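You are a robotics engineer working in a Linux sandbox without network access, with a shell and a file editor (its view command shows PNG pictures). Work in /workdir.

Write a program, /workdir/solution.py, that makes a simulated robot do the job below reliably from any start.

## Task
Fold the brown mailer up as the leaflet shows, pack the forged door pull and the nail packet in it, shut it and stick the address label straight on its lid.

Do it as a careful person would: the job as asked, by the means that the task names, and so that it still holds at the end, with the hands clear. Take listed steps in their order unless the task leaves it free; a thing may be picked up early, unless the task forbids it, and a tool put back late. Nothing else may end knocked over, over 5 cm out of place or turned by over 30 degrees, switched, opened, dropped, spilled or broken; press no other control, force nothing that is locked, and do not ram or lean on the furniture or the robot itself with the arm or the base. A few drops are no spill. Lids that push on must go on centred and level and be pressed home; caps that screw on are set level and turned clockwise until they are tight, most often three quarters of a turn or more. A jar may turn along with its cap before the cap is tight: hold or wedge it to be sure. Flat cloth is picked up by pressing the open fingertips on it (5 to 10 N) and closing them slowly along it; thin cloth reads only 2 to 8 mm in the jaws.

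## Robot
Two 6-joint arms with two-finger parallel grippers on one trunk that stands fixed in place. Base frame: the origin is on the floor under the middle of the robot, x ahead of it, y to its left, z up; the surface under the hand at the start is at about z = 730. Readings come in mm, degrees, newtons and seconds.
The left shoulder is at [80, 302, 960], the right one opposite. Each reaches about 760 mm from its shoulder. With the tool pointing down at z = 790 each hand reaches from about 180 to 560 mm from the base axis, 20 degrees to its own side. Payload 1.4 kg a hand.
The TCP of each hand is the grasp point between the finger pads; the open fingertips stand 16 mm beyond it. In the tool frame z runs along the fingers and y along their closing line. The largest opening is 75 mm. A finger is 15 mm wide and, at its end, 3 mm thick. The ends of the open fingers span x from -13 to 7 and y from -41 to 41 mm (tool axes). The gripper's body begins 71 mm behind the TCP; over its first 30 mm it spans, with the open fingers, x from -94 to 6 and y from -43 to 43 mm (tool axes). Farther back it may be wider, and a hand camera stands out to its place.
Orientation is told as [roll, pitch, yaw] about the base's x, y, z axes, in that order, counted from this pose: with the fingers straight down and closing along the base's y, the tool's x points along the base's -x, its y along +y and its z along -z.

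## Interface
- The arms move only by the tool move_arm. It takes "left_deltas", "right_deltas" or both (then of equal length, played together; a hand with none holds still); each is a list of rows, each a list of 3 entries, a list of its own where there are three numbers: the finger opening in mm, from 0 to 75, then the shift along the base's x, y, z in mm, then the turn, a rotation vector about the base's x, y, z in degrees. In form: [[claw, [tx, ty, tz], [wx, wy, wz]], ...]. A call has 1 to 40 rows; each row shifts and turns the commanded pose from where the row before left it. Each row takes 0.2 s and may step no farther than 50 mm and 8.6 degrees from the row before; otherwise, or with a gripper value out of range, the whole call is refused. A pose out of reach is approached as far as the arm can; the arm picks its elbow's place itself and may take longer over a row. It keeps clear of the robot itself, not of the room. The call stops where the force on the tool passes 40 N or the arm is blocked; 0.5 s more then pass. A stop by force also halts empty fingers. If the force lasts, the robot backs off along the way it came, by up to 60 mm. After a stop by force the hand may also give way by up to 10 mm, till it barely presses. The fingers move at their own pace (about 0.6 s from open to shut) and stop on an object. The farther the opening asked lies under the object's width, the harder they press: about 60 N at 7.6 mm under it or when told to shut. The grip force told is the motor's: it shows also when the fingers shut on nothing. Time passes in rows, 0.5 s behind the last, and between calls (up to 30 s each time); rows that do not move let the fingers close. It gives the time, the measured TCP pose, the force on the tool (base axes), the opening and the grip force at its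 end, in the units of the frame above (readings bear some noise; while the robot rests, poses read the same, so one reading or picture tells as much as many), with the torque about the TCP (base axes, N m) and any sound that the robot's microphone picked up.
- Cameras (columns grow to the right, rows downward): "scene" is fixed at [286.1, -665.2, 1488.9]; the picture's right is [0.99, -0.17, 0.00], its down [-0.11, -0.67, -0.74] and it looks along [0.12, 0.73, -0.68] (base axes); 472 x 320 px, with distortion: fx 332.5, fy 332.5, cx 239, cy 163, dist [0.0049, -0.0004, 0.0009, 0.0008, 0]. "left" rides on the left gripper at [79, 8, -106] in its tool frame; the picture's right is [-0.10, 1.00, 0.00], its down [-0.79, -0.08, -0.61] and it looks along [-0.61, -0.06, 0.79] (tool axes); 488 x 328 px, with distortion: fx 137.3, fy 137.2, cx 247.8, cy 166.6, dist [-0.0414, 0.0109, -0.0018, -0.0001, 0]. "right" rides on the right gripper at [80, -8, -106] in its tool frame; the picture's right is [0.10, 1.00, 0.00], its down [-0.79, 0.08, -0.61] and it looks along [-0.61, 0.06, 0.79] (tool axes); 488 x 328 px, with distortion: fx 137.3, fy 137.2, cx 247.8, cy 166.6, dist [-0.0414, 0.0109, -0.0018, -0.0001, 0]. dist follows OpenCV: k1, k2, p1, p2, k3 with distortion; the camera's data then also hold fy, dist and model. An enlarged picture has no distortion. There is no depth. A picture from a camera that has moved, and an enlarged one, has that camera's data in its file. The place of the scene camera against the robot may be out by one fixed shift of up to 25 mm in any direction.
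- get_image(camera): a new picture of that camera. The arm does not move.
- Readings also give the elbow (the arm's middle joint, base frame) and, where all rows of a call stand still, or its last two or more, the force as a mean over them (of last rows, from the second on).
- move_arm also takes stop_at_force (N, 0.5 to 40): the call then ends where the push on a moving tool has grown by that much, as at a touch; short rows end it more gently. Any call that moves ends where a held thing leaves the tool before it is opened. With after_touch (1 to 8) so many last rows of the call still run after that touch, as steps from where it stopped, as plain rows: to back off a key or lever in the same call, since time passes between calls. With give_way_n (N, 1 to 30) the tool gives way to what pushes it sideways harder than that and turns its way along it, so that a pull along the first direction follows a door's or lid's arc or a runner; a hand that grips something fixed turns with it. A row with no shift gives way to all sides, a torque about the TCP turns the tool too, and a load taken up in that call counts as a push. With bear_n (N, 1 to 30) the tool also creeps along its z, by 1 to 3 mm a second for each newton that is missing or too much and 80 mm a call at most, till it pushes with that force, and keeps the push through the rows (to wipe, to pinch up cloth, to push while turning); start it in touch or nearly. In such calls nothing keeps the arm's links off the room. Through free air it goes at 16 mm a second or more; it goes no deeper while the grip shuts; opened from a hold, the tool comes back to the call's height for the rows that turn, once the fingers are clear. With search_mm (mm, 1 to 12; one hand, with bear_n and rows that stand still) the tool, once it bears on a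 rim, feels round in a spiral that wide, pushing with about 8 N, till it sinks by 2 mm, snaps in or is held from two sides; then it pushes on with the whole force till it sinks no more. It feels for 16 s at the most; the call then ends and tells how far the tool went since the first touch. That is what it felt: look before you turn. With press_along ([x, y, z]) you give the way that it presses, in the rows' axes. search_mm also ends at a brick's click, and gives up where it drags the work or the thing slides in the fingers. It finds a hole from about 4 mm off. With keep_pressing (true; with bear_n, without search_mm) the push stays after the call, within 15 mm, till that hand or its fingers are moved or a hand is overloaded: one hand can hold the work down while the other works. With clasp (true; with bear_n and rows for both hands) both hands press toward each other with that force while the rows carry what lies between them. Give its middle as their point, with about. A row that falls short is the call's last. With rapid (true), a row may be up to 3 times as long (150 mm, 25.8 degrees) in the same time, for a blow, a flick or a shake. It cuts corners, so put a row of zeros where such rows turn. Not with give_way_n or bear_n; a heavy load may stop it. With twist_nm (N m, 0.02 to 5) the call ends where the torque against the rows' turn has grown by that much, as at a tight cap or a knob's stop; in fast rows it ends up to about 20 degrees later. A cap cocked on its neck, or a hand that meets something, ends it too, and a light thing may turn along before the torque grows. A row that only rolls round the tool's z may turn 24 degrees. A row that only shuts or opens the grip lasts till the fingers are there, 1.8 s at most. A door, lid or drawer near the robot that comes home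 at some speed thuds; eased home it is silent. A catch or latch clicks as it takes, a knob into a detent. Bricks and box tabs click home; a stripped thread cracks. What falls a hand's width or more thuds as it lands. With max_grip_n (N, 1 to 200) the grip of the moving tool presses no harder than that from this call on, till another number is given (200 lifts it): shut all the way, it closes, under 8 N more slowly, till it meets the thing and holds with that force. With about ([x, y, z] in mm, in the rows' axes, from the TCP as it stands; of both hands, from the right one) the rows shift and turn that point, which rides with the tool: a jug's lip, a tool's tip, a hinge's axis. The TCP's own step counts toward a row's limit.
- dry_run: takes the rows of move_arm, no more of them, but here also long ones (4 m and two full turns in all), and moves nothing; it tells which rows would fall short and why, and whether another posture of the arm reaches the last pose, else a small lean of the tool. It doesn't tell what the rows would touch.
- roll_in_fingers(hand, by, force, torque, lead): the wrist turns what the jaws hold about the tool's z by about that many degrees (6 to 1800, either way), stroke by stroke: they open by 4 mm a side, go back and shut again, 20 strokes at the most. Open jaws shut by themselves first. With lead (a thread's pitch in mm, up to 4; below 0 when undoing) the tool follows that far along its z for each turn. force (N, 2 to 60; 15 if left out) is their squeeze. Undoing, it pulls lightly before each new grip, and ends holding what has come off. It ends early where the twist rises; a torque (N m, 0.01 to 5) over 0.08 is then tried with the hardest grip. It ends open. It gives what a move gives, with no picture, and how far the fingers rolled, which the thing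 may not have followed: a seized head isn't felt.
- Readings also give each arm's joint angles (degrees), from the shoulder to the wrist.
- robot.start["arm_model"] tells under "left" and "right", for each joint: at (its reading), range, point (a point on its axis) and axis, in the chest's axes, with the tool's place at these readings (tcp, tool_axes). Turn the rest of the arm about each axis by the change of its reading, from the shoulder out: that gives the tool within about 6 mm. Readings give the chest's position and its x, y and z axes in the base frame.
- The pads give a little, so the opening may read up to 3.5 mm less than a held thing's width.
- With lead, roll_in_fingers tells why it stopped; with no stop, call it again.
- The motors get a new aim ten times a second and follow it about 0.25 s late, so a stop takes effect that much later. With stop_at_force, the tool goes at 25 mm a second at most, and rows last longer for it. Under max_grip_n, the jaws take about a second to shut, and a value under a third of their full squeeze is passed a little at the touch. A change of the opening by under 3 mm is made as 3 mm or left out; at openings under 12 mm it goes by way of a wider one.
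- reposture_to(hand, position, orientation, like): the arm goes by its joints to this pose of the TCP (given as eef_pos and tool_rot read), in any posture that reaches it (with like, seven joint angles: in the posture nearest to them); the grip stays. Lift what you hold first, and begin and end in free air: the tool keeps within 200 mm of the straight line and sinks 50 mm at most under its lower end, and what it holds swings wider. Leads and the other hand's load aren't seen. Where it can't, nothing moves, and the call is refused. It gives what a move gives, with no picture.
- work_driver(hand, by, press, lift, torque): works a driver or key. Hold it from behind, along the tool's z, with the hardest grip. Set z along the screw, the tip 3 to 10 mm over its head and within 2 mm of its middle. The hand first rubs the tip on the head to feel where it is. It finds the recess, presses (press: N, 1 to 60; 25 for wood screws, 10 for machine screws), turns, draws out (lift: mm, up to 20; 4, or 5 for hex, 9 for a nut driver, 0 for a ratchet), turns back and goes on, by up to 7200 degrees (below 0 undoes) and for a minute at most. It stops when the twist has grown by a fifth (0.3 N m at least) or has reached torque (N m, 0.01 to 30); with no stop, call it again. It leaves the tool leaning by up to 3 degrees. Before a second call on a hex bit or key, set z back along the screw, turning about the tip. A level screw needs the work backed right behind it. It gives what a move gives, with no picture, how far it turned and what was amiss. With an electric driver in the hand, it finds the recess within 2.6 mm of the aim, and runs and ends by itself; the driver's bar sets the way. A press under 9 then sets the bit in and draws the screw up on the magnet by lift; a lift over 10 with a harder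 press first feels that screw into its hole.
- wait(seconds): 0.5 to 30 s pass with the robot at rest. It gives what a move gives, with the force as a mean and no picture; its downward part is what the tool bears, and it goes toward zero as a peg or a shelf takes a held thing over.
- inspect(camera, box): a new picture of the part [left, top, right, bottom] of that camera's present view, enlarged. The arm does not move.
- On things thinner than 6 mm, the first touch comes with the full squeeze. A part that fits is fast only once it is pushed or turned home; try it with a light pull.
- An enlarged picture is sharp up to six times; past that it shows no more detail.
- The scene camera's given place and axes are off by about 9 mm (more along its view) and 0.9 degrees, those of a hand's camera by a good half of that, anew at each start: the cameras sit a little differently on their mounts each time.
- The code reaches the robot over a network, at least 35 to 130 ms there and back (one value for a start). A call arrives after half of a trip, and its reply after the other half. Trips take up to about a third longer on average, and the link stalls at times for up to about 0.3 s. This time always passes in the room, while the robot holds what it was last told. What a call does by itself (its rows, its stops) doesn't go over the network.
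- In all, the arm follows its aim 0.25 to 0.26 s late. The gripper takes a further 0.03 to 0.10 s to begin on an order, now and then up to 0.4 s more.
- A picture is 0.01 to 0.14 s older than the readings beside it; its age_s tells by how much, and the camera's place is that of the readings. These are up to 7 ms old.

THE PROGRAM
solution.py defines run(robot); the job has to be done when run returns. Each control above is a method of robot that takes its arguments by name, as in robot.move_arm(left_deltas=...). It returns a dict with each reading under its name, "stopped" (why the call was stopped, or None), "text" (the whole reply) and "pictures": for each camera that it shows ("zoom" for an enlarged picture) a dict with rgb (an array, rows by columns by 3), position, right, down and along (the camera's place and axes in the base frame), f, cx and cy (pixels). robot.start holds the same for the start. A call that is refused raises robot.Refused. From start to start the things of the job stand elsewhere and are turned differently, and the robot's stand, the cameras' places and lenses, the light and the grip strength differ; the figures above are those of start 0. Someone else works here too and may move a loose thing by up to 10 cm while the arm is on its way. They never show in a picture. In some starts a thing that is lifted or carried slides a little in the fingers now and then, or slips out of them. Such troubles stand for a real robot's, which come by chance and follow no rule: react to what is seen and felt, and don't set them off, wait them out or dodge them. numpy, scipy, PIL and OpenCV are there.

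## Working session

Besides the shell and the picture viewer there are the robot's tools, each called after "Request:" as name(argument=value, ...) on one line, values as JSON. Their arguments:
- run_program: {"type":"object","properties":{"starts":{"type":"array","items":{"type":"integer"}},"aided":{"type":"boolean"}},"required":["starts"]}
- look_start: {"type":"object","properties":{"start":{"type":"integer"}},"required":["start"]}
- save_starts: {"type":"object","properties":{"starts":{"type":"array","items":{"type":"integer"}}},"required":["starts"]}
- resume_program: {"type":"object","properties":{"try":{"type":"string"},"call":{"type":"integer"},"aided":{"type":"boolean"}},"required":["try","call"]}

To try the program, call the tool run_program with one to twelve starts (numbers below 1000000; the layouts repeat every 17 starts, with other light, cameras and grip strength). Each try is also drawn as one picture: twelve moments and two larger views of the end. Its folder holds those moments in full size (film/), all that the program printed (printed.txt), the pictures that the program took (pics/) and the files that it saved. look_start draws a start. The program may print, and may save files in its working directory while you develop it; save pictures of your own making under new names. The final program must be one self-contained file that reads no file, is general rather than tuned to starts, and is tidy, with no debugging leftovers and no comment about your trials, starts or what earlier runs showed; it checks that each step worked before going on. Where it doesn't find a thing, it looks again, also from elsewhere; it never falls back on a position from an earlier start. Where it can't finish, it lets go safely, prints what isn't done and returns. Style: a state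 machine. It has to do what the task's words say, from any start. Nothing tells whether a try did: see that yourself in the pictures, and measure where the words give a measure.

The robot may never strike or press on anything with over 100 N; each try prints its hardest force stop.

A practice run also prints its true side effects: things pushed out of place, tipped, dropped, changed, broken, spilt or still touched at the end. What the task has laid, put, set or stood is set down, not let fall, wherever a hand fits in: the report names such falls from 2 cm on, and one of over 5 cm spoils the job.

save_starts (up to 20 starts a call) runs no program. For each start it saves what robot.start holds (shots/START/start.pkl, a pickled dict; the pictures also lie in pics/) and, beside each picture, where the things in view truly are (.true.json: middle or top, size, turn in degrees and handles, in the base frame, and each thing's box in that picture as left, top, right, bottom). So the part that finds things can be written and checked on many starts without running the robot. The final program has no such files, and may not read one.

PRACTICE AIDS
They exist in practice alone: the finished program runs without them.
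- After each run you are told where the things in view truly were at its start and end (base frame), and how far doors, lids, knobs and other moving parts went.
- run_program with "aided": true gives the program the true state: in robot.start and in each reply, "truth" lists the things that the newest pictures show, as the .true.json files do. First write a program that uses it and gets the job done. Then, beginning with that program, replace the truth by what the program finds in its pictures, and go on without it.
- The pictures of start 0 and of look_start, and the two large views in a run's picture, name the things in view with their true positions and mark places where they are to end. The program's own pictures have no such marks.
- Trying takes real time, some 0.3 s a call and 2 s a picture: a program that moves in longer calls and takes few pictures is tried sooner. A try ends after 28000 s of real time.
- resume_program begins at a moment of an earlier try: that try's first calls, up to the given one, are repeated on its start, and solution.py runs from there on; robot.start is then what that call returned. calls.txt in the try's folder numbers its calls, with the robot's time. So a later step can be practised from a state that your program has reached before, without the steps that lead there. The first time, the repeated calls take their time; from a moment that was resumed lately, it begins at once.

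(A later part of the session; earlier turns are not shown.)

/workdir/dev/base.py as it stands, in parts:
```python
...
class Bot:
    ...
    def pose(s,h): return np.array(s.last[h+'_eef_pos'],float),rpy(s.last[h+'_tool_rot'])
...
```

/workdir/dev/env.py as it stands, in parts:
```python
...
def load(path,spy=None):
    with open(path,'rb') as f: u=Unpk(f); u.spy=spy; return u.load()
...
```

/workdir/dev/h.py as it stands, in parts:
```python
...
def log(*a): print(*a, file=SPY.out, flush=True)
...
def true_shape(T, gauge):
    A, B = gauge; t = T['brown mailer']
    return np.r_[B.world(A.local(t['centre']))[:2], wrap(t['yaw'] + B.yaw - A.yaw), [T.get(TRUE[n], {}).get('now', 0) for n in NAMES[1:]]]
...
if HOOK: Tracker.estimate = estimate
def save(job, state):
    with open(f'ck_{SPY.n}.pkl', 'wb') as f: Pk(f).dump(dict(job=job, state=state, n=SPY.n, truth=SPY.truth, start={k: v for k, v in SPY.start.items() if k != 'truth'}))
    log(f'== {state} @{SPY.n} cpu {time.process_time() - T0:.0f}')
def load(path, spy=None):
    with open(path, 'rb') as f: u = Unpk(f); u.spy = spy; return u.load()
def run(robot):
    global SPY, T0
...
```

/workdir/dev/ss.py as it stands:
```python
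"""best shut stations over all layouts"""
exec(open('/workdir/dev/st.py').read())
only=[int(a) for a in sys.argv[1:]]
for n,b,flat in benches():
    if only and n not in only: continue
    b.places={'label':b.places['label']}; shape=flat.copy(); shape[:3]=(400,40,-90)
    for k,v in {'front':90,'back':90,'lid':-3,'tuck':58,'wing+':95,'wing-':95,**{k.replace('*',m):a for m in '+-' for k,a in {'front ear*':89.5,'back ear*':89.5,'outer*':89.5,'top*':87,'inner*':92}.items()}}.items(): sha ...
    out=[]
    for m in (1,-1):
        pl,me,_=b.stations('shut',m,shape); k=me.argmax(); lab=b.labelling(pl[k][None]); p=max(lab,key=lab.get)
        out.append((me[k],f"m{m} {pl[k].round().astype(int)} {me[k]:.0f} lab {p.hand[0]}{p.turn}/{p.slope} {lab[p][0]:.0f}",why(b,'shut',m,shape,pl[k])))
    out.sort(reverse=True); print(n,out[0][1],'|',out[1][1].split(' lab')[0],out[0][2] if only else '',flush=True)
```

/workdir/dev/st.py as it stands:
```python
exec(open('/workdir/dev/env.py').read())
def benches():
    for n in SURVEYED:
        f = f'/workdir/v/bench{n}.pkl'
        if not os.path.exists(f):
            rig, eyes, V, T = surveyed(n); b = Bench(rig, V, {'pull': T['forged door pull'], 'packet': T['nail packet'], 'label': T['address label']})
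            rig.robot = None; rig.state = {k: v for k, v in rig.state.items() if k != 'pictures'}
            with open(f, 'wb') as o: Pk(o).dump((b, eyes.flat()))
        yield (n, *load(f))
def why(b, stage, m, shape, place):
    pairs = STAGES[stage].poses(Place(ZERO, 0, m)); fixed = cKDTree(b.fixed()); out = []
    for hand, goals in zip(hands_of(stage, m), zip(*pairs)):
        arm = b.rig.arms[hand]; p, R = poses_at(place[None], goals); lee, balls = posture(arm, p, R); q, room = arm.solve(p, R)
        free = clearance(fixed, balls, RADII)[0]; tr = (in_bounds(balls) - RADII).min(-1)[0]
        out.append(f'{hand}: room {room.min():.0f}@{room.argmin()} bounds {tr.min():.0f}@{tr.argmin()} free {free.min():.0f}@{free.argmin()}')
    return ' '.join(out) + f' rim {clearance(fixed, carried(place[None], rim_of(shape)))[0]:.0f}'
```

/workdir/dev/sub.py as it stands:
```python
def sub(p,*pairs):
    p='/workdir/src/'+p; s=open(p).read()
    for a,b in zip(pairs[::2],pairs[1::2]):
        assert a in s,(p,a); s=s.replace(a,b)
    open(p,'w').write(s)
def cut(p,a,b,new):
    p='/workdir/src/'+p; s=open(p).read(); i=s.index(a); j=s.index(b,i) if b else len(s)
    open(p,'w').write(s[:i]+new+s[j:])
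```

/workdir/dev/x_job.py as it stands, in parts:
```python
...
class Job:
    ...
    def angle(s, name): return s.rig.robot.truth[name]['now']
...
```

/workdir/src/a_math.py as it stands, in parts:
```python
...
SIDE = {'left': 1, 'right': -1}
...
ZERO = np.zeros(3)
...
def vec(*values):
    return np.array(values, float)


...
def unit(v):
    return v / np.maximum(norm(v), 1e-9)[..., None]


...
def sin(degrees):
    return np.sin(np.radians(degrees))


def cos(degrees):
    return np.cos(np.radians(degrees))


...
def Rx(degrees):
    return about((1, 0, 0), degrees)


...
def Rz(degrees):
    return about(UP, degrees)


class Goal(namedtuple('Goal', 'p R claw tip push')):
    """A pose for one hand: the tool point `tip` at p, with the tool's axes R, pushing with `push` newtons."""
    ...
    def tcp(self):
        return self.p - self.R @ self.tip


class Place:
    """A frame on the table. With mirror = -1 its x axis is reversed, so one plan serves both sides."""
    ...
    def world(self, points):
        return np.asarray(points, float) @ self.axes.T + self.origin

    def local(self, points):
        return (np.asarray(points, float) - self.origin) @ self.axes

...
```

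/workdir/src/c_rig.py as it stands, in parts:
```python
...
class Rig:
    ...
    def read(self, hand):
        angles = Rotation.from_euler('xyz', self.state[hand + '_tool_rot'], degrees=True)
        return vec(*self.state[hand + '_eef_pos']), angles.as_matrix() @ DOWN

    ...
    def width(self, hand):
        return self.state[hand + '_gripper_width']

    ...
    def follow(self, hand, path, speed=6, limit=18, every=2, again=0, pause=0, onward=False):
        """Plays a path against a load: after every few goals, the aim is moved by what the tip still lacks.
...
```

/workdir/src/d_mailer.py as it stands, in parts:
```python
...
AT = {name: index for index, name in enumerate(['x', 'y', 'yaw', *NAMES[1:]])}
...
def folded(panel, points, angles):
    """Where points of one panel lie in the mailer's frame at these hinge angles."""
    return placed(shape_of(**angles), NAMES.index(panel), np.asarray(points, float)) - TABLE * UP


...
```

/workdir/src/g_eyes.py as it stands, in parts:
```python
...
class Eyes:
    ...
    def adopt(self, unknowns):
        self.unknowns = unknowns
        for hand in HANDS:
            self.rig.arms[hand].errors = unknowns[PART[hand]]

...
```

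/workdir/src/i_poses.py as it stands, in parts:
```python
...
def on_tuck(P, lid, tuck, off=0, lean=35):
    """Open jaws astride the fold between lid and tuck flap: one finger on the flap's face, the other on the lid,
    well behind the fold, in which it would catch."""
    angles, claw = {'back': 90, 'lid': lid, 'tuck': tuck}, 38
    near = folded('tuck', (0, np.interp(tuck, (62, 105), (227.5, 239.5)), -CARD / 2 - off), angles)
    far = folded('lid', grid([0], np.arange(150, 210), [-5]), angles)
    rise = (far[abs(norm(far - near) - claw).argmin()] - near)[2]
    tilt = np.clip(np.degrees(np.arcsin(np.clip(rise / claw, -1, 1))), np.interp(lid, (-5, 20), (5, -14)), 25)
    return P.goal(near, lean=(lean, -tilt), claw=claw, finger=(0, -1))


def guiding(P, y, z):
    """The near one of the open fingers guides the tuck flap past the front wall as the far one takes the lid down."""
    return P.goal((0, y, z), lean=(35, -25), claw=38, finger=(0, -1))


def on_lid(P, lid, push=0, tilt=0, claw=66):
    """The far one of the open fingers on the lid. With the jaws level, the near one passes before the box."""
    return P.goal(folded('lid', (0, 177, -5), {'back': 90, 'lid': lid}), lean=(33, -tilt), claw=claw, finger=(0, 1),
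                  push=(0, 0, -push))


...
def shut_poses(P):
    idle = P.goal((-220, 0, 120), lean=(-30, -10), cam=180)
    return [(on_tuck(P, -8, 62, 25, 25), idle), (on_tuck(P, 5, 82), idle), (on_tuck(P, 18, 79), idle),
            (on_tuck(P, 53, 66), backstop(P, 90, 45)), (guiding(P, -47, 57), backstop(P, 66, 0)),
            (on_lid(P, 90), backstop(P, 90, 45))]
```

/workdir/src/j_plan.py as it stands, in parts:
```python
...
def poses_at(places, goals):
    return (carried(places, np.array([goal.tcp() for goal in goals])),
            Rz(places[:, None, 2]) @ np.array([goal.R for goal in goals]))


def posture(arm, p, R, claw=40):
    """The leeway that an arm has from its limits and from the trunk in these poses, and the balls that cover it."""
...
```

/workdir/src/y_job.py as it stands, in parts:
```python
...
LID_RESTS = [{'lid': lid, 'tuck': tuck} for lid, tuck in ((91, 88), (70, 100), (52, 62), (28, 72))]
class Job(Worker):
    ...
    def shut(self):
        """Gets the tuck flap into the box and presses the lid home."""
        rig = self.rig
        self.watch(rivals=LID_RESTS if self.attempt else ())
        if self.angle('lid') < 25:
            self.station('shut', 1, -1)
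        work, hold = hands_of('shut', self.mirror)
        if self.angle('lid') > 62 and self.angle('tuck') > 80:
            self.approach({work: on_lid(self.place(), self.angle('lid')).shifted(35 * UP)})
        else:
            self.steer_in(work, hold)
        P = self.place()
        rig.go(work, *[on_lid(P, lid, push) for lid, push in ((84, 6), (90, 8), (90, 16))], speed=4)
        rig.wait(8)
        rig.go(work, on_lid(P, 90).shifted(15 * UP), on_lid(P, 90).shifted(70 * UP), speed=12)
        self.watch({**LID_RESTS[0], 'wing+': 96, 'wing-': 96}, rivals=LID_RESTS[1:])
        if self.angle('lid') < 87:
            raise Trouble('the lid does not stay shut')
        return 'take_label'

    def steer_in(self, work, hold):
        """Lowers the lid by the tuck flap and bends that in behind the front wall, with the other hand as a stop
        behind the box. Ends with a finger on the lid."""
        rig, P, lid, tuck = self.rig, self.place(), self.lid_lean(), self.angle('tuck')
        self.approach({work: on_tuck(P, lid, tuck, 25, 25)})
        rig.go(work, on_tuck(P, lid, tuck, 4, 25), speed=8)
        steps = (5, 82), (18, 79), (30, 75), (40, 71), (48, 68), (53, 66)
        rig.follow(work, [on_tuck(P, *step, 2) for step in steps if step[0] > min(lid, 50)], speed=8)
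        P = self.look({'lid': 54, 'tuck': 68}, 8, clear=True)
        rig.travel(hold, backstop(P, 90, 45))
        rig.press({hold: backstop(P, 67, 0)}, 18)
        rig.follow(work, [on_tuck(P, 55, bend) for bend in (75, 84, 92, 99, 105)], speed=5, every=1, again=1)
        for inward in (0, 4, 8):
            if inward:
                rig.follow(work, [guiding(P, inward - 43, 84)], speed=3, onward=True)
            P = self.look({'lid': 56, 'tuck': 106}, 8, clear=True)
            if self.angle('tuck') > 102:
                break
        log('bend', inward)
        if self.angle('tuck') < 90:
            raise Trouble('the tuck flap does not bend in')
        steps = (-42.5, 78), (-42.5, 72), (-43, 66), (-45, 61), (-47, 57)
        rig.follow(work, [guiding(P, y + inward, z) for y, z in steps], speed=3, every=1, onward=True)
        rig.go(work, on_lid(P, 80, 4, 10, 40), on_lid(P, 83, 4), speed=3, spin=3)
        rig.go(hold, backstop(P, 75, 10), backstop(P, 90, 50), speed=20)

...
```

```bash
cd /workdir && ls runs/*/ck_*.pkl | wc -l; ls runs/088_start23 runs/072_start0 runs/073_start9 2>&1 | tr '\n' ' '; ls -la v | head -30; cat dev/env.py; df -h /workdir | tail -1
```

```text
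676
ls: cannot access 'runs/073_start9': No such file or directory runs/072_start0: calls.txt ck_0.pkl ck_47.pkl film.png log.pkl printed.txt solution.py trace.txt  runs/088_start23: calls.txt ck_0.pkl film.png looks.pkl moves.pkl printed.txt solution.py trace.txt total 94816
drwxr-xr-x  2 agent agent     4096 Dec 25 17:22 .
drwxr-xr-x 10 agent agent     4096 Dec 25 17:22 ..
-rw-r--r--  1 agent agent   369341 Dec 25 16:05 a.png
-rw-r--r--  1 agent agent  3829634 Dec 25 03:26 all_scene.png
-rw-r--r--  1 agent agent   477435 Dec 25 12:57 bench0.pkl
-rw-r--r--  1 agent agent  1664693 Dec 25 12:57 bench1.pkl
-rw-r--r--  1 agent agent  1424043 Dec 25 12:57 bench10.pkl
-rw-r--r--  1 agent agent   931995 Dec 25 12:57 bench11.pkl
-rw-r--r--  1 agent agent  1678061 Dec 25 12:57 bench12.pkl
-rw-r--r--  1 agent agent   140547 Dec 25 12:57 bench13.pkl
-rw-r--r--  1 agent agent   741483 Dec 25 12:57 bench14.pkl
-rw-r--r--  1 agent agent   625155 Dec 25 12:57 bench15.pkl
-rw-r--r--  1 agent agent  1983461 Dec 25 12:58 bench16.pkl
-rw-r--r--  1 agent agent  2230109 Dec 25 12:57 bench2.pkl
-rw-r--r--  1 agent agent  2227373 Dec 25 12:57 bench3.pkl
-rw-r--r--  1 agent agent  1518531 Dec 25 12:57 bench4.pkl
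-rw-r--r--  1 agent agent   752979 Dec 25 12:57 bench5.pkl
-rw-r--r--  1 agent agent   609243 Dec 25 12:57 bench6.pkl
-rw-r--r--  1 agent agent   989859 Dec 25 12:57 bench7.pkl
-rw-r--r--  1 agent agent   623595 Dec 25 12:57 bench8.pkl
-rw-r--r--  1 agent agent      880 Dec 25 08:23 cal0.pkl
-rw-r--r--  1 agent agent      880 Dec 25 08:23 cal1.pkl
-rw-r--r--  1 agent agent      880 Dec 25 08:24 cal10.pkl
-rw-r--r--  1 agent agent      880 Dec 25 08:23 cal11.pkl
-rw-r--r--  1 agent agent      880 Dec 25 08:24 cal12.pkl
-rw-r--r--  1 agent agent      880 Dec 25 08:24 cal13.pkl
-rw-r--r--  1 agent agent      880 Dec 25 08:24 cal14.pkl
-rw-r--r--  1 agent agent      880 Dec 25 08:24 cal15.pkl
-rw-r--r--  1 agent agent      880 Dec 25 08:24 cal16.pkl
"""offline environment: exec this"""
import pickle, json, glob, os, sys, time
for f in sorted(glob.glob('/workdir/src/*.py')): exec(compile(open(f).read(), f, 'exec'))
from PIL import Image, ImageDraw
np.set_printoptions(precision=1, suppress=True, linewidth=200)
def start_of(n): return pickle.load(open(f'/workdir/shots/{n}/start.pkl','rb'))
def truth_of(n):
    T={}
    for c in ['scene','left','right']:
        for t in json.load(open(f'/workdir/shots/{n}/pics/000_{c}.true.json'))['things']: T[t['name']]=t
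    return T
def montage(ims,cols,path='/workdir/v/m.png',scale=1):
    w=int(max(i.shape[1] for i in ims)*scale); h=int(max(i.shape[0] for i in ims)*scale); W=Image.new('RGB',(w*min(cols,len(ims)),h*((len(ims)+cols-1)//cols)))
    for k,i in enumerate(ims): W.paste(Image.fromarray(i).resize((int(i.shape[1]*scale),int(i.shape[0]*scale)),Image.LANCZOS),((k%cols)*w,(k//cols)*h))
    W.save(path)
class Fake:
    def __init__(s,start): s.start=start
def survey_log(n): return pickle.load(open(glob.glob(f'/workdir/runs/07[23]_start{n}/log.pkl')[0],'rb'))
SURVEYED=[n for n in range(17) if n!=9]
def views_of(L,rig,eyes):
    V=[]
    for l in L: rig.state=l['state']; V.append(eyes.locate(View(l['pic'],l['cam'],rig)))
    return V
def draw(view,shape,nudge=np.zeros(6),pairs=None,text='',up=1,img=None):
    im=cv2.resize(view.rgb if img is None else img,None,fx=up,fy=up,interpolation=cv2.INTER_CUBIC); e=edges_of(view,shape); uv=view.pixels(placed(shape,RIM_PANEL[e.index],e.flat),nudge)
    for p,b in zip(uv,e.backed): cv2.circle(im,tuple(np.rint((p+.5)*up-.5).astype(int)),int(up>1),(0,255,255) if b else (0,255,0),-1)
    if pairs is not None:
        for p in pairs[1]:
            if np.isfinite(p).all(): cv2.circle(im,tuple(np.rint((p+.5)*up-.5).astype(int)),0,(255,0,0),-1)
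    cv2.putText(im,text,(3,14),0,.5,(255,255,0),1); return im
def surveyed(n):
    L=survey_log(n); rig=Rig(Fake(start_of(n))); eyes=Eyes(rig); eyes.unknowns,eyes.wood=pickle.load(open(f'/workdir/v/cal{n}.pkl','rb')); eyes.adopt(eyes.unknowns)
    T=L[-1]['all']; t=T['brown mailer']; A=Place(t['centre'],t['yaw']); B=Place(eyes.flat()[:2],eyes.flat()[2])
    truth={k:Place(B.world(A.local(T[k]['centre']))[:2],T[k]['yaw']+B.yaw-A.yaw) for k in('forged door pull','nail packet','address label')}
    return rig,eyes,views_of(L,rig,eyes),truth
exec(open('/workdir/dev/h.py').read().split('REAL =')[0])
def load(path,spy=None):
    with open(path,'rb') as f: u=Unpk(f); u.spy=spy; return u.load()
def checkpoints(run): return sorted(int(os.path.basename(f)[3:-4]) for f in glob.glob(f'/workdir/runs/{run}/ck_*.pkl'))
def run_survey(run):
    """rig, eyes, views, truth of a whole run's survey"""
    n=checkpoints(run)[1]; ck=load(f'/workdir/runs/{run}/ck_{n}.pkl'); job=ck['job']; L=[l for l in pickle.load(open(f'/workdir/runs/{run}/log.pkl','rb')) if l['n']<=n]
    T=L[-1]['all']; t=T['brown mailer']; A=Place(t['centre'],t['yaw']); B=Place(job.eyes.flat()[:2],job.eyes.flat()[2])
    return job.rig,job.eyes,views_of(L,job.rig,job.eyes),{k:Place(B.world(A.local(T[k]['centre']))[:2],T[k]['yaw']+B.yaw-A.yaw) for k in('forged door pull','nail packet','address label')}
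/dev/vda        252G  3.2G   78G   4% /
```

```bash
cd /workdir
export OMP_NUM_THREADS=1; cat > /tmp/q.py <<'EOF'
exec(open('/workdir/dev/env.py').read())
run='095_start23'
M=pickle.load(open(f'/workdir/runs/{run}/moves.pkl','rb')); K=pickle.load(open(f'/workdir/runs/{run}/looks.pkl','rb')); L={l['n']:l for l in pickle.load(open(f'/workdir/runs/{run}/log.pkl','rb'))}
job=load(f'/workdir/runs/{run}/ck_0.pkl')['job']; rig,eyes=job.rig,job.eyes; eyes.adopt(K[-1]['unknowns'])
k=[k for k in K if k['n']==790][0]; t0=L[790]['all']['brown mailer']; gauge=Place(t0['centre'],t0['yaw']),Place(k['true'],k['true'][2])
for m in M:
    if m['n']+1 in L and 752<m['n']<809 and 'left_deltas' in m['k']:
        s=true_shape(L[m['n']+1]['all'],gauge); rig.state=m['r']; P=Place(s,s[2]); p,R=rig.pose('left'); w=rig.width('left')
        T=sorted([P.local(p+R@vec(1,e*w/2,16)) for e in (1,-1)],key=lambda t:t[1]); A={n:s[AT[n]] for n in ('back','lid','tuck')}
        o=folded('tuck',(0,209.5,0),A); e=unit(folded('tuck',(0,239.5,0),A)-o); nr=unit(folded('tuck',(0,209.5,-5),A)-o); ol=folded('lid',(0,209.5,0),A); nl=unit(folded('lid',(0,209.5,-5),A)-ol); el=unit(folded('lid',(0,150,0),A)-ol)
        print(m['n'],f"({A['back']:.0f},{A['lid']:.0f},{A['tuck']:.0f}) near{T[0][1:].round()} r{(T[0]-o)@e:.0f} n{(T[0]-o)@nr:.1f} far{T[1][1:].round()} s{(T[1]-ol)@el:.0f} n{(T[1]-ol)@nl:.1f} w{w}",m['r']['left_wrist_force'],m['r']['left_grip_force'])
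import io
for n,v in vars(eyes).items(): print(n,len(pickle.dumps(v)) if n!='rig' else 0,end='; ')
EOF
python3 /tmp/q.py; grep -n "self\.[a-z_]* *=\|self\.[a-z_]*, self" src/g_eyes.py
```

```text
753 (91,19,72) near[ -1. 153.] r18 n2.9 far[ 35. 145.] s12 n15.4 w37.7 [1.9, -0.6, 2.0] 0.0
755 (92,38,70) near[-36. 129.] r23 n3.1 far[  0. 120.] s19 n2.7 w37.7 [6.1, 0.1, 1.1] 0.3
757 (92,50,69) near[-50. 109.] r22 n3.1 far[-12. 106.] s20 n2.4 w37.7 [4.9, -1.7, 1.1] 0.5
771 (92,55,69) near[-56.  98.] r24 n2.6 far[-18. 102.] s18 n2.0 w37.7 [5.0, -1.0, 0.2] 0.2
773 (92,56,78) near[-55.  92.] r26 n2.5 far[-19. 101.] s18 n1.9 w37.7 [3.9, -1.5, -0.6] 0.0
775 (92,55,89) near[-51.  89.] r27 n2.0 far[-15. 101.] s21 n2.2 w37.7 [2.8, -1.2, -0.2] 0.4
777 (92,55,99) near[-47.  85.] r27 n1.3 far[-12.  99.] s24 n3.7 w37.7 [1.6, -1.0, 1.6] 0.9
779 (92,56,105) near[-43.  83.] r27 n-0.5 far[-8. 98.] s29 n5.1 w37.7 [-6.9, 4.4, 3.2] 1.2
781 (92,55,106) near[-44.  84.] r27 n0.8 far[-9. 98.] s28 n4.9 w38.0 [-4.5, 3.1, 0.0] 0.8
786 (92,53,117) near[-37.  84.] r29 n-0.1 far[-2. 99.] s33 n6.7 w38.0 [-8.0, 3.1, 3.8] 1.1
791 (92,53,120) near[-35.  79.] r34 n-0.6 far[ 0. 94.] s38 n3.1 w38.0 [-2.8, -0.3, 4.5] 0.9
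793 (92,56,123) near[-35.  73.] r35 n-0.3 far[ 0. 88.] s41 n2.4 w38.0 [-3.3, -0.4, 5.8] 1.9
795 (92,60,126) near[-34.  68.] r35 n-0.1 far[ 1. 83.] s44 n2.0 w38.0 [-2.5, 0.0, 6.6] 1.7
797 (92,62,126) near[-36.  65.] r35 n1.1 far[-1. 81.] s43 n1.0 w38.2 [-1.4, 0.8, 7.1] 2.8
799 (92,66,126) near[-37.  60.] r33 n0.8 far[-3. 76.] s44 n1.1 w38.2 [-1.4, 0.9, 7.1] 2.5
801 (92,76,100) near[-65.  62.] r14 n15.4 far[ 1. 65.] s51 n1.3 w66.5 [-1.5, 2.0, 2.9] 0.5
805 (92,91,88) near[-74.  49.] r-2 n21.8 far[-7. 50.] s45 n0.0 w66.5 [4.3, -0.7, 8.5] 0.7
rig 0; wood 5; discord 5; lenses 5; unknowns 703; cameras 37; 15:        self.rig, self.wood, self.discord, self.lenses = rig, {}, {}, {}
16:        self.unknowns, self.cameras = USUAL.copy(), CAMERAS
153:            self.unknowns = self.unknowns - np.linalg.solve(information, pull)
158:        self.unknowns = unknowns
164:        self.wood = {camera: self.wood_colour([view for view in views if view.camera == camera], points) for camera in CAMERAS}
174:        prior, sightings, self.discord = np.linalg.inv(covariance), {}, {}
187:            self.cameras = [camera for camera in CAMERAS if agreeing[camera]]
```

```bash
cd /workdir && export OMP_NUM_THREADS=1 && python3 - <<'EOF'
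exec(open('/workdir/dev/sub.py').read())
sub('i_poses.py',"(5, -14)), 25)","(5, -14)), 21)","lean=(35, -25), claw=38","lean=(35, -21), claw=38","guiding(P, -47, 57)","guiding(P, -48, 55)")
sub('y_job.py',"for inward in (0, 4, 8):","for inward in (0, 3.5, 7):","self.angle('tuck') > 102:","self.angle('tuck') > 98:",
"""        steps = (-42.5, 78), (-42.5, 72), (-43, 66), (-45, 61), (-47, 57)
        rig.follow(work, [guiding(P, y + inward, z) for y, z in steps], speed=3, every=1, onward=True)
""","""        steps = (inward - 43, 78), (inward - 43, 72), (inward - 43, 66), (inward - 45, 61), (inward / 2 - 47, 57), (-48, 55)
        rig.follow(work, [guiding(P, *step) for step in steps], speed=3, every=1, onward=True)
""","on_lid(P, 80, 4, 10, 40), on_lid(P, 83, 4)","on_lid(P, 82, 4, 8, 42), on_lid(P, 85, 4)","((84, 6), (90, 8), (90, 16))","((86, 6), (91, 8), (91, 16))")
EOF
sed -n 1,75p src/g_eyes.py; cat src/h_things.py
```

```text
# ---------------------------------------------------------------- the cameras, and what is wrong with the arms

# The unknowns of the calibration: both arms' errors, the scene camera's nudge, and the flat blank's pose.
PART = {'left': slice(0, 30), 'right': slice(30, 60), 'scene': slice(60, 66), 'blank': slice(66, 69)}
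USUAL = np.r_[USUAL_ERRORS, USUAL_ERRORS, np.zeros(9)]
SPREAD = np.r_[ERROR_SPREAD, ERROR_SPREAD, [14] * 3, [0.8] * 3, 25, 25, 5]


class Eyes:
    """Takes pictures and knows from where. The flat blank is the pattern on which arms and cameras are measured."""

    def __init__(self, rig):
        self.rig, self.wood, self.discord, self.lenses = rig, {}, {}, {}
        self.unknowns, self.cameras = USUAL.copy(), CAMERAS

    def camera_pose(self, view, unknowns):
        errors, (position, axes) = unknowns[..., PART[view.camera]], view.mount
        if view.camera == 'scene':
            return position + errors[..., :3], turn(errors[..., 3:]) @ axes
        p, R = self.rig.arms[view.camera].truly(view.joints, errors, view.load)
        return p + apply(R, position + errors[..., MOUNT][..., :3]), R @ turn(errors[..., MOUNT][..., 3:]) @ axes

    def looseness(self, view):
        """The doubt that stays in a camera's place: the play in its arm's joints, and their give under a load."""
        doubt = np.diag([0.35] * 3 + [0.04] * 3) ** 2
        if view.camera == 'scene':
            return doubt
        arm = self.rig.arms[view.camera]
        _, _, A, P = arm.forward(view.joints)
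        slack = abs(arm.errors[PLAY]) * (abs(arm.torques(view.joints)[0]) < 0.08)
        joints = vec(0.05, 0.06, 0.06, 0.12, 0.12, 0.25) * (3 if view.load.any() else 1) + slack
        moves = np.c_[np.radians(np.cross(A, view.position - P)), A] * joints[:, None]
        return doubt + moves.T @ moves

    def locate(self, view):
        """Gives a view its camera's true place and marks what the robot hides."""
        view.position, view.axes = self.camera_pose(view, self.unknowns)
        view.doubt = self.looseness(view)
        centres, radii = [], []
        for hand, (q, width) in view.arms.items():
            arm = self.rig.arms[hand]
            q = arm.bent(q, arm.errors, view.load if hand == view.camera else ZERO)
            P = arm.forward(q)[3]
            centres += [arm.cover(q, width), np.linspace(P[1], P[2], 7), np.linspace(P[2], P[3], 7)]
            radii += [RADII + (2 if hand == view.camera else 6), np.full(14, 48)]
        centres, radii = np.concatenate(centres), np.concatenate(radii)
        apart = norm(centres - view.position) > radii + 45
        view.mask(centres[apart], radii[apart])
        if view.camera not in self.wood:
            self.wood[view.camera] = self.wood_colour([view], BENCH)
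        view.tint(self.wood[view.camera])
        return view

    @staticmethod
    def wood_colour(views, points):
        colours = np.concatenate([sample(np.dstack([view.red, view.yellow, view.depth]), view.pixels(points))
                                  for view in views])
        colours = colours[(colours[:, 2] > 9000) & (colours[:, 1] > 0.1), :2]
        if len(colours) < 20:
            return vec(0.16, 0.26)
        near = norm(colours[::7, None] - colours) < 0.02
        return colours[near[near.sum(1).argmax()]].mean(0)

    def window(self, camera, points):
        """The part of a camera's present view that holds these points, or None if that is nearly all of it."""
        view = copy(self.lenses[camera])
        if camera in HANDS:
            view.joints = self.rig.joints(camera)
        view.position, view.axes = self.camera_pose(view, self.unknowns)
        size = vec(*view.light.shape[::-1])
        at = view.pixels(points).clip(0, size)
        part = max(1 / 6, 1.15 * (np.ptp(at, axis=0) / size).max() + 0.03)
        corner = ((at.min(0) + at.max(0) - part * size) / 2).clip(0, size - part * size)


# ---------------------------------------------------------------- finding the other things

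# A patch is a level rounded rectangle on a thing: its middle, its half sizes, the radius added to them, the mix
# of brightness, redness and yellowness that is about 1 more inside it, and its sides (-x, +x, -y, +y) that show.
Patch = namedtuple('Patch', 'middle half radius mix sides')
# A thing has patches, the least score that counts, the weakest side's part in that score, and a bounding box.
Thing = namedtuple('Thing', 'patches least strict low high')
WHOLE_BENCH = (420, 0), (260, 540)
THINGS = {
    'pull': Thing([Patch((-48, 0, 3), (0, 0), 14, (-2, 0, 0), (0, 2, 3)), Patch((48, 0, 3), (0, 0), 14, (-2, 0, 0), (1, 2, 3)),
                   Patch((0, 0, 21), (40, 0), 5, (-2, 0, 0), (2, 3))], 0.55, 0, (-67, -15, 0), (67, 15, 30)),
    'packet': Thing([Patch((0, 0, 18), (37.5, 18), 0, (2.5, -8, 3), (0, 1, 2, 3))], 0.52, 0.5, (-38, -18, 0), (38, 18, 18)),
    'label': Thing([Patch((0, 0, 75), (44.5, 22.5), 0, (1.3, -1, -1), (0, 1, 2, 3)),
                    Patch((0, 60, 75), (59, 56), 0, (-0.5, -2, -2), (0, 1, 3))], 0.4, 0, (-60, -23, 0), (60, 120, 76)),
    'held label': Thing([Patch((0, 0, 0), (37.3, 22.5), 0, (0.5, -3, -2), (0, 1, 2, 3))], 0.3, 0, None, None),
    'stuck label': Thing([Patch((0, 0, 0), (44.5, 22.5), 0, (0.5, -3, -2), (0, 1, 2, 3))], 0.5, 0, None, None)}
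THINGS['boxed packet'] = THINGS['packet']
THINGS['boxed pull'] = THINGS['pull']._replace(patches=[patch._replace(mix=(0, -2, -2)) for patch in THINGS['pull'].patches])


def mosaic(views, points):
    """Brightness, redness and yellowness against the wood's at these points: the median of the views that see them."""
    layers = []
    for view in views:
        seen = sample(np.dstack([view.light, view.red, view.yellow, view.depth]), view.pixels(points))
        sight = view.position - points
        far = norm(sight)
        good = (seen[..., 3] > far) & (far < 650) & (sight[..., 2] > 0.3 * far)
        layers.append(np.where(good[..., None], seen[..., :3] - view.wood, np.nan))
    layers = np.sort(layers, 0)
    count = np.isfinite(layers).sum(0)
    return np.take_along_axis(layers, np.stack([(count - 1) // 2, count // 2]), 0).mean(0)


def plane(xs, ys, height):
    return grid(xs, ys, [TABLE]).reshape(len(xs), len(ys), 3) + np.multiply.outer(height, UP)


def open_bench(views, xs, ys):
    """From 0 to 1: how far what lies round each of these points looks like the bench or like card."""
    light, red, yellow = np.moveaxis(mosaic(views, plane(xs, ys, 0)), -1, 0)
    plain = (red + yellow > -0.06) & (red < 0.16) & (light > -1.1) & (light < 0.3)
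    share, seen = (ndimage.gaussian_filter(1.0 * cells, 40 / (xs[1] - xs[0])) for cells in (plain, np.isfinite(light)))
    return np.clip((share / seen.clip(0.01) - 0.45) / 0.25, 0, 1)


def without_lows(image, window):
    """An image with its gaps at 0, and cut off a little under its local median: a shadow makes no contrast."""
    seen = np.isfinite(image)
    levels = np.where(seen, image, np.median(image[seen]) if seen.any() else 0) * 20 + 128
    usual = (cv2.medianBlur(levels.clip(0, 255).astype(np.uint8), min(window, 199) | 1) - 128.0) / 20
    return np.where(seen, np.maximum(image, usual - 0.45), 0).astype(np.float32)


def find(views, name, xs, ys, yaws, floor=0, weight=1):
    """The place among these that looks most like a thing, and how well it does, from 0 to 1."""
    patches, strict, cell = THINGS[name].patches, THINGS[name].strict, xs[1] - xs[0]
    images = [mosaic(views, plane(xs, ys, floor + patch.middle[2])) @ patch.mix for patch in patches]
    scores, weakest = np.zeros((len(yaws), len(xs), len(ys))), np.ones((len(yaws), len(xs), len(ys)))
    for patch, image in zip(patches, images):
        offsets = span(norm(vec(*patch.middle[:2])) + norm(vec(*patch.half)) + patch.radius + 12, cell)
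        seen, image = np.isfinite(image).astype(np.float32), without_lows(image, len(offsets))
        for score, least, yaw in zip(scores, weakest, yaws):
            local = (plane(offsets, offsets, 0) @ Rz(yaw) - patch.middle)[..., :2]
            beyond = abs(local) - patch.half
            outside = norm(beyond.clip(0)) + beyond.max(-1).clip(None, 0) - patch.radius
            band = outside * np.exp(-0.5 * (outside / (1.5 + cell)) ** 2)
            side = np.where(beyond[..., 0] > beyond[..., 1], local[..., 0] > 0, 2 + (local[..., 1] > 0))
            for k in patch.sides:
                kernels = [(sign * band * (side == k)).clip(0).astype(np.float32) for sign in (-1, 1)]
                (inner, a), (outer, b) = ([cv2.filter2D(values, -1, kernel / kernel.sum(), borderType=cv2.BORDER_CONSTANT)
                                           for values in (image, seen)] for kernel in kernels)
                contrast, share = np.tanh(inner / a.clip(0.01) - outer / b.clip(0.01)), np.minimum(a, b)
                score += contrast * share
                np.minimum(least, 0.5 + (contrast - 0.5) * share, out=least)
    scores = weight * ((1 - strict) * scores / sum(len(patch.sides) for patch in patches) + strict * weakest)
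    turned, i, j = np.unravel_index(scores.argmax(), scores.shape)
    return Place((xs[i], ys[j]), yaws[turned]), scores.max()


def seek(views, name, middle, reach):
    """Searches a part of the bench for a thing; gives its place, or None."""
    xs, ys = (at + span(far, 4) for at, far in zip(middle, reach))
    there = norm(plane(xs, ys, 0)[..., :2] - middle) < 30
    turns, weight = (360, 1) if name == 'label' else (180, np.maximum(open_bench(views, xs, ys), there))
    rough, score = find(views, name, xs, ys, np.arange(0, turns, 7.5), weight=weight)
    if score < THINGS[name].least:
        return None
    xs, ys = (at + span(140 if name == 'label' else 85, 1) for at in rough.xy)
    return find(views, name, xs, ys, rough.yaw + span(8, 1))[0]


def outline_of(name, place):
    """Points that fill a thing."""
    low, high = THINGS[name].low, THINGS[name].high
    return place.world(grid(*[np.linspace(a, b, int((b - a) / 9) + 2) for a, b in zip(low, high)]))


def furniture(views, feeder):
    """Points that fill whatever stands at the back of the bench. It is taken to rise steeply from its foot."""
    cells = plane(np.arange(480, 820, 5), np.arange(-650, 650, 5), 0)
    _, red, yellow = np.moveaxis(mosaic(views, cells), -1, 0)
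    foreign = (red + yellow < -0.17) & (norm(feeder.local(cells)[..., :2] - (0, 85)) > 150)
    behind = np.maximum.accumulate(ndimage.binary_opening(foreign, np.ones((3, 9))), 0).cumsum(0) * 5.0
    return np.concatenate([cells[(behind > 0) & (behind > z / 2)] + z * UP for z in range(0, 340, 12)])


def near_edge(views):
    """The x at which the bench begins."""
    xs = np.arange(330, 130, -4)
    seen = mosaic(views, plane(xs, np.r_[-480:-200:8, 250:530:8], 0))
    wooden = (norm(seen[..., 1:]) < 0.05) & (abs(seen[..., 0] - seen[:5, :, 0].mean(0)) < 0.25)
    share = wooden.sum(1) / np.maximum(np.isfinite(seen[..., 0]).sum(1), 1)
    return xs[np.minimum.accumulate(share > 0.6 * share[:8].mean()).sum() - 1]
```

```bash
cd /workdir && export OMP_NUM_THREADS=1 && python3 - <<'EOF'
s=open('/workdir/dev/h.py').read()
s=s.replace("""def save(job, state):
    with open""","""def save(job, state):
    for c, v in job.eyes.lenses.items():
        v = job.eyes.lenses[c] = copy(v)
        for k, a in list(vars(v).items()):
            if isinstance(a, np.ndarray) and a.size > 20000: setattr(v, k, np.zeros(a.shape, np.uint8) if k == 'light' else None)
    with open""")
open('/workdir/dev/h.py','w').write(s)
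EOF
sed -n 76,100p src/g_eyes.py; cat > dev/lq.py <<'EOF'
exec(open('/workdir/dev/st.py').read())
FING=np.array([(x,y,z) for z,xs,t in ((16,(-5,7),2),(0,(-18,7),5),(-10,(-27,7),7),(-25,(-40,7),12),(-39,(-55,7),17),(-50,(-75,7),22),(-62,(-93,7),30)) for x in np.linspace(*xs,5) for y in (13,13+t,-13,-13-t)])
def pg(L,turn,slope,out,z,x=29,y=-12):
    R = L.axes @ Rz(turn) @ Rx(-90 - slope) @ Rz(180) * [1, L.mirror, 1]
    return Goal(L.world((x + out * sin(turn), y - out * cos(turn), z)), R, 26, vec(1, 0, 16), ZERO)
for n,b,flat in benches():
    if n not in [int(a) for a in sys.argv[1:]]: continue
    label=b.places['label']; print(n,label.xy.round(),round(label.yaw))
    for hand,arm in b.rig.arms.items():
        L=Place(label.xy,label.yaw,-SIDE[hand])
        for slope in (7,12,17,22,27):
            out=[]
            for t in range(35,116,10):
                goals=[pg(L,t,slope,*s) for s in ((36,95),(30,73),(0,73),(8,105))]
                p,R=poses_at(ZERO[None],goals); lee=posture(arm,p,R,26)[0].min()
                g=goals[2]; q=L.local(g.tcp()+FING@g.R.T); d=np.max([abs(q[:,0])-60,1-q[:,1],q[:,2]-75],0).min()
                if lee>-6: out.append(f"{t}:{lee:.0f}/{d:.0f}")
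            if out: print(' ',hand,slope,*out)
EOF
python3 dev/lq.py 3 12 0
```

```text
        return [int(value) for value in (*corner, *(corner + part * size))] if part < 0.85 else None

    def take(self, camera, points=None):
        """A new view, enlarged on the points if any are given."""
        box = None if points is None else self.window(camera, points)
        if box:
            view = View(self.rig.robot.inspect(camera=camera, box=box)['pictures']['zoom'], camera, self.rig)
        else:
            view = View(self.rig.robot.get_image(camera=camera)['pictures'][camera], camera, self.rig)
            self.lenses.setdefault(camera, view)
        if camera in HANDS and norm(self.rig.force(camera)) > 12:
            view.load = self.rig.force(camera)
        return self.locate(view)

    def vantage(self, hand, target, far, side, high=55):
        """A free pose from which a hand's camera sees a point, from about this azimuth and elevation."""
        arm = self.rig.arms[hand]
        options = grid(span(90, 15), span(24, 8), span(180, 20), (0.82, 1, 1.2))
        sight = Rz(side + options[:, 0]) @ Ry(90 - high - options[:, 1])
        R = sight @ Rz(options[:, 2]) @ DOWN @ Ry(14)
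        p = target + far * options[:, 3:] * sight[..., 2] - R @ vec(80, 0, -106)
        q, room = arm.solve(p, R)
        cost = (norm(options[:, :2] / (30, 12)) + 5 * abs(options[:, 3] - 1) + norm(q - self.rig.joints(hand)) / 150
                + (20 - room).clip(0) / 8)
        order = np.nonzero(room > 10)[0][np.argsort(cost[room > 10])]
0 [ 367. -306.] -126
  left 7 35:16/11 45:22/10 55:27/7 65:16/3 75:-6/-1
  left 12 35:24/11 45:28/11 55:32/8 65:17/4
  left 17 35:26/10 45:31/10 55:36/8 65:15/4
  left 22 35:28/10 45:33/10 55:33/9 65:12/4
  left 27 35:29/10 45:36/10 55:28/9 65:7/4
  right 7 95:1/-8
  right 12 95:2/-8 105:-2/-10
  right 17 95:2/-8 105:7/-11 115:-5/-14
  right 22 85:-6/-4 95:2/-8 105:12/-11 115:2/-13
  right 27 85:-4/-4 95:3/-8 105:13/-11 115:8/-11
3 [ 297. -395.] -69
  left 7 105:1/-12 115:15/-17
  left 12 105:1/-10 115:15/-16
  left 17 105:1/-11 115:15/-14
  left 22 105:1/-11 115:14/-13
  left 27 105:2/-11 115:9/-11
12 [ 291. -330.] -73
  left 7 105:2/-12 115:15/-17
  left 12 105:2/-10 115:15/-16
  left 17 105:2/-11 115:15/-14
  left 22 105:2/-11 115:15/-13
  left 27 105:2/-11 115:14/-11
  right 12 35:-4/11
  right 17 35:-2/10
  right 22 35:-3/10 45:-2/10 55:-5/9
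  right 27 35:-5/10 45:4/10 55:0/9 65:-1/4
```

```bash
cd /workdir; wc -l src/*.py; grep -n "def \|^class " src/i_poses.py src/j_plan.py src/x_hands.py src/y_job.py | cut -c1-150; ls runs 2>/dev/null | tail -3; ls | head -50
```

```text
   147 src/a_math.py
   135 src/b_arm.py
   226 src/c_rig.py
    91 src/d_mailer.py
    69 src/e_view.py
   153 src/f_fit.py
   190 src/g_eyes.py
   116 src/h_things.py
   189 src/i_poses.py
   153 src/j_plan.py
    86 src/k_track.py
   324 src/x_hands.py
   454 src/y_job.py
    16 src/z_run.py
  2349 total
src/i_poses.py:9:def arc(hinge, sense, radius, angle, off=0.0):
src/i_poses.py:15:def poke(P, y, z, lean, x=0):
src/i_poses.py:20:def at_front(P, y, z):
src/i_poses.py:25:def tuck_edge(P, y, z, lean, claw):
src/i_poses.py:30:def lid_edge(P, lid, out=0, push=0):
src/i_poses.py:37:def lid_root(P, z):
src/i_poses.py:42:def lid_raised(P, angle, length, pull=0):
src/i_poses.py:49:def on_wall(P, sense, radius, angle, lean, x=0):
src/i_poses.py:54:def clamp(P, z=14, claw=0, push=0, wall=90, x=-40, lean=-25, cam=180):
src/i_poses.py:60:def on_ear(P, wall, stand, angle, radius=38):
src/i_poses.py:67:def by_ear(P, wall, at):
src/i_poses.py:71:def on_side(P, x, z, lean, claw=0, toward=-24):
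src/i_poses.py:76:def astride_side(P, z, claw, push=0):
src/i_poses.py:80:def on_side_top(P, z, push=0):
src/i_poses.py:84:def with_lid(P, goal, lid):
src/i_poses.py:89:def wing_grip(P, lid, wing, claw, out=0):
src/i_poses.py:94:def wing_clip(P, lid, x, claw, behind):
src/i_poses.py:99:def tuck_grip(P, lid, tuck, claw, out=0, aside=0):
src/i_poses.py:104:def on_tuck(P, lid, tuck, off=0, lean=35):
src/i_poses.py:115:def guiding(P, y, z):
src/i_poses.py:120:def on_lid(P, lid, push=0, tilt=0, claw=66):
src/i_poses.py:126:def backstop(P, y, z):
src/i_poses.py:133:def label_pinch(L, pinch, out, z, claw=0):
src/i_poses.py:139:def label_lay(P, pinch, height, claw=0, back=0, out=0):
src/i_poses.py:145:def hanging(points, height):
src/i_poses.py:150:def dab(P, x, height, push=0):
src/i_poses.py:154:def wall_poses(P):
src/i_poses.py:165:def side_poses(P):
src/i_poses.py:173:def wing_poses(P):
src/i_poses.py:179:def tuck_poses(P):
src/i_poses.py:185:def shut_poses(P):
src/j_plan.py:14:def hands_of(stage, mirror):
src/j_plan.py:19:def carried(places, points):
src/j_plan.py:24:def poses_at(places, goals):
src/j_plan.py:29:def posture(arm, p, R, claw=40):
src/j_plan.py:38:def apart(balls, others):
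src/j_plan.py:42:def clearance(tree, points, radii=0):
src/j_plan.py:46:def rim_of(shape):
src/j_plan.py:50:def assess(rig, stage, mirror, shape, places, trees):
src/j_plan.py:60:class Bench:
src/j_plan.py:63:    def __init__(self, rig, views, places):
src/j_plan.py:67:    def fixed(self):
src/j_plan.py:70:    def loose(self):
src/j_plan.py:73:    def points(self, without=None):
src/j_plan.py:76:    def stations(self, stage, mirror, shape):
src/j_plan.py:81:        def rate(places):
src/j_plan.py:100:    def labelling(self, places):
src/j_plan.py:121:    def way(self, shape, end):
src/j_plan.py:141:    def parking(self, name, swept):
src/j_plan.py:150:def between(start, end):
src/x_hands.py:20:def aloft(hand, x, y, z, ahead, aside, cam):
src/x_hands.py:24:class Worker:
src/x_hands.py:27:    def __init__(self, robot):
src/x_hands.py:34:    def hinge(self, name):
src/x_hands.py:37:    def angle(self, name):
src/x_hands.py:40:    def lid_lean(self):
src/x_hands.py:43:    def place(self):
src/x_hands.py:46:    def sided(self, angles):
src/x_hands.py:49:    def look(self, expected=(), slide=4, clear=False, rivals=()):
src/x_hands.py:56:    def map_obstacles(self, without=None):
src/x_hands.py:59:    def watch(self, expected=(), slide=4, rivals=()):
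src/x_hands.py:75:    def face(self, hand, *sight):
src/x_hands.py:83:    def let_go(self):
src/x_hands.py:98:    def station(self, stage, *mirrors):
src/x_hands.py:121:    def drag(self, path):
src/x_hands.py:147:    def carry(self, path):
src/x_hands.py:171:    def approach(self, goals):
src/x_hands.py:173:        def room(hand):
src/x_hands.py:189:    def retire(self, hand):
src/x_hands.py:192:    def take_wall(self, hand, P, z, claw, **grip):
src/x_hands.py:199:    def leave_wall(self, hand, P, z, claw, **grip):
src/x_hands.py:204:    def views_of(self, hand, target, far, sides, points=None, high=68):
src/x_hands.py:212:    def glance(self, hand, points=None):
src/x_hands.py:217:    def in_box(self, place):
src/x_hands.py:220:    def seek_in_box(self, hand, name):
src/x_hands.py:230:    def spot(self, name):
src/x_hands.py:249:    def grasp(self, hand, name, start, target):
src/x_hands.py:254:        def ends(flip, cam, lean, tilt):
src/x_hands.py:255:            def at(place, tilt, height):
src/x_hands.py:274:    def transfer(self, name, where):
src/x_hands.py:316:    def set_down(self, hand, name, goal):
src/y_job.py:17:class Job(Worker):
src/y_job.py:23:    def survey(self):
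src/y_job.py:44:    def curl_lid(self):
src/y_job.py:63:    def front_wall(self):
src/y_job.py:89:    def crease(self, hand, wall, x):
src/y_job.py:100:    def raise_lid(self):
src/y_job.py:122:    def back_wall(self):
src/y_job.py:148:    def hold_box(self, hand, z=14, claw=44, push=12):
src/y_job.py:155:    def ears(self):
src/y_job.py:181:    def side_wall(self):
src/y_job.py:191:        def over(angle, lean):
src/y_job.py:222:    def pack(self):
src/y_job.py:239:    def wing(self):
src/y_job.py:270:    def tuck(self):
src/y_job.py:290:    def shut(self):
src/y_job.py:310:    def steer_in(self, work, hold):
src/y_job.py:336:    def take_label(self):
src/y_job.py:361:    def label_on_feeder(self):
src/y_job.py:367:    def label_over(self, hand, P, name, heights):
src/y_job.py:377:    def stick_label(self):
src/y_job.py:408:    def rub(self, hand, P, xs):
src/y_job.py:415:    def smooth_label(self):
src/y_job.py:426:    def step(self, state):
src/y_job.py:443:    def give_up(self):
093_start23
094_start23
095_start23
b
dev
final
mk
mont.py
old
pics
pv
rect.py
runs
sh
shots
solution.py
src
start0
tr
v
```

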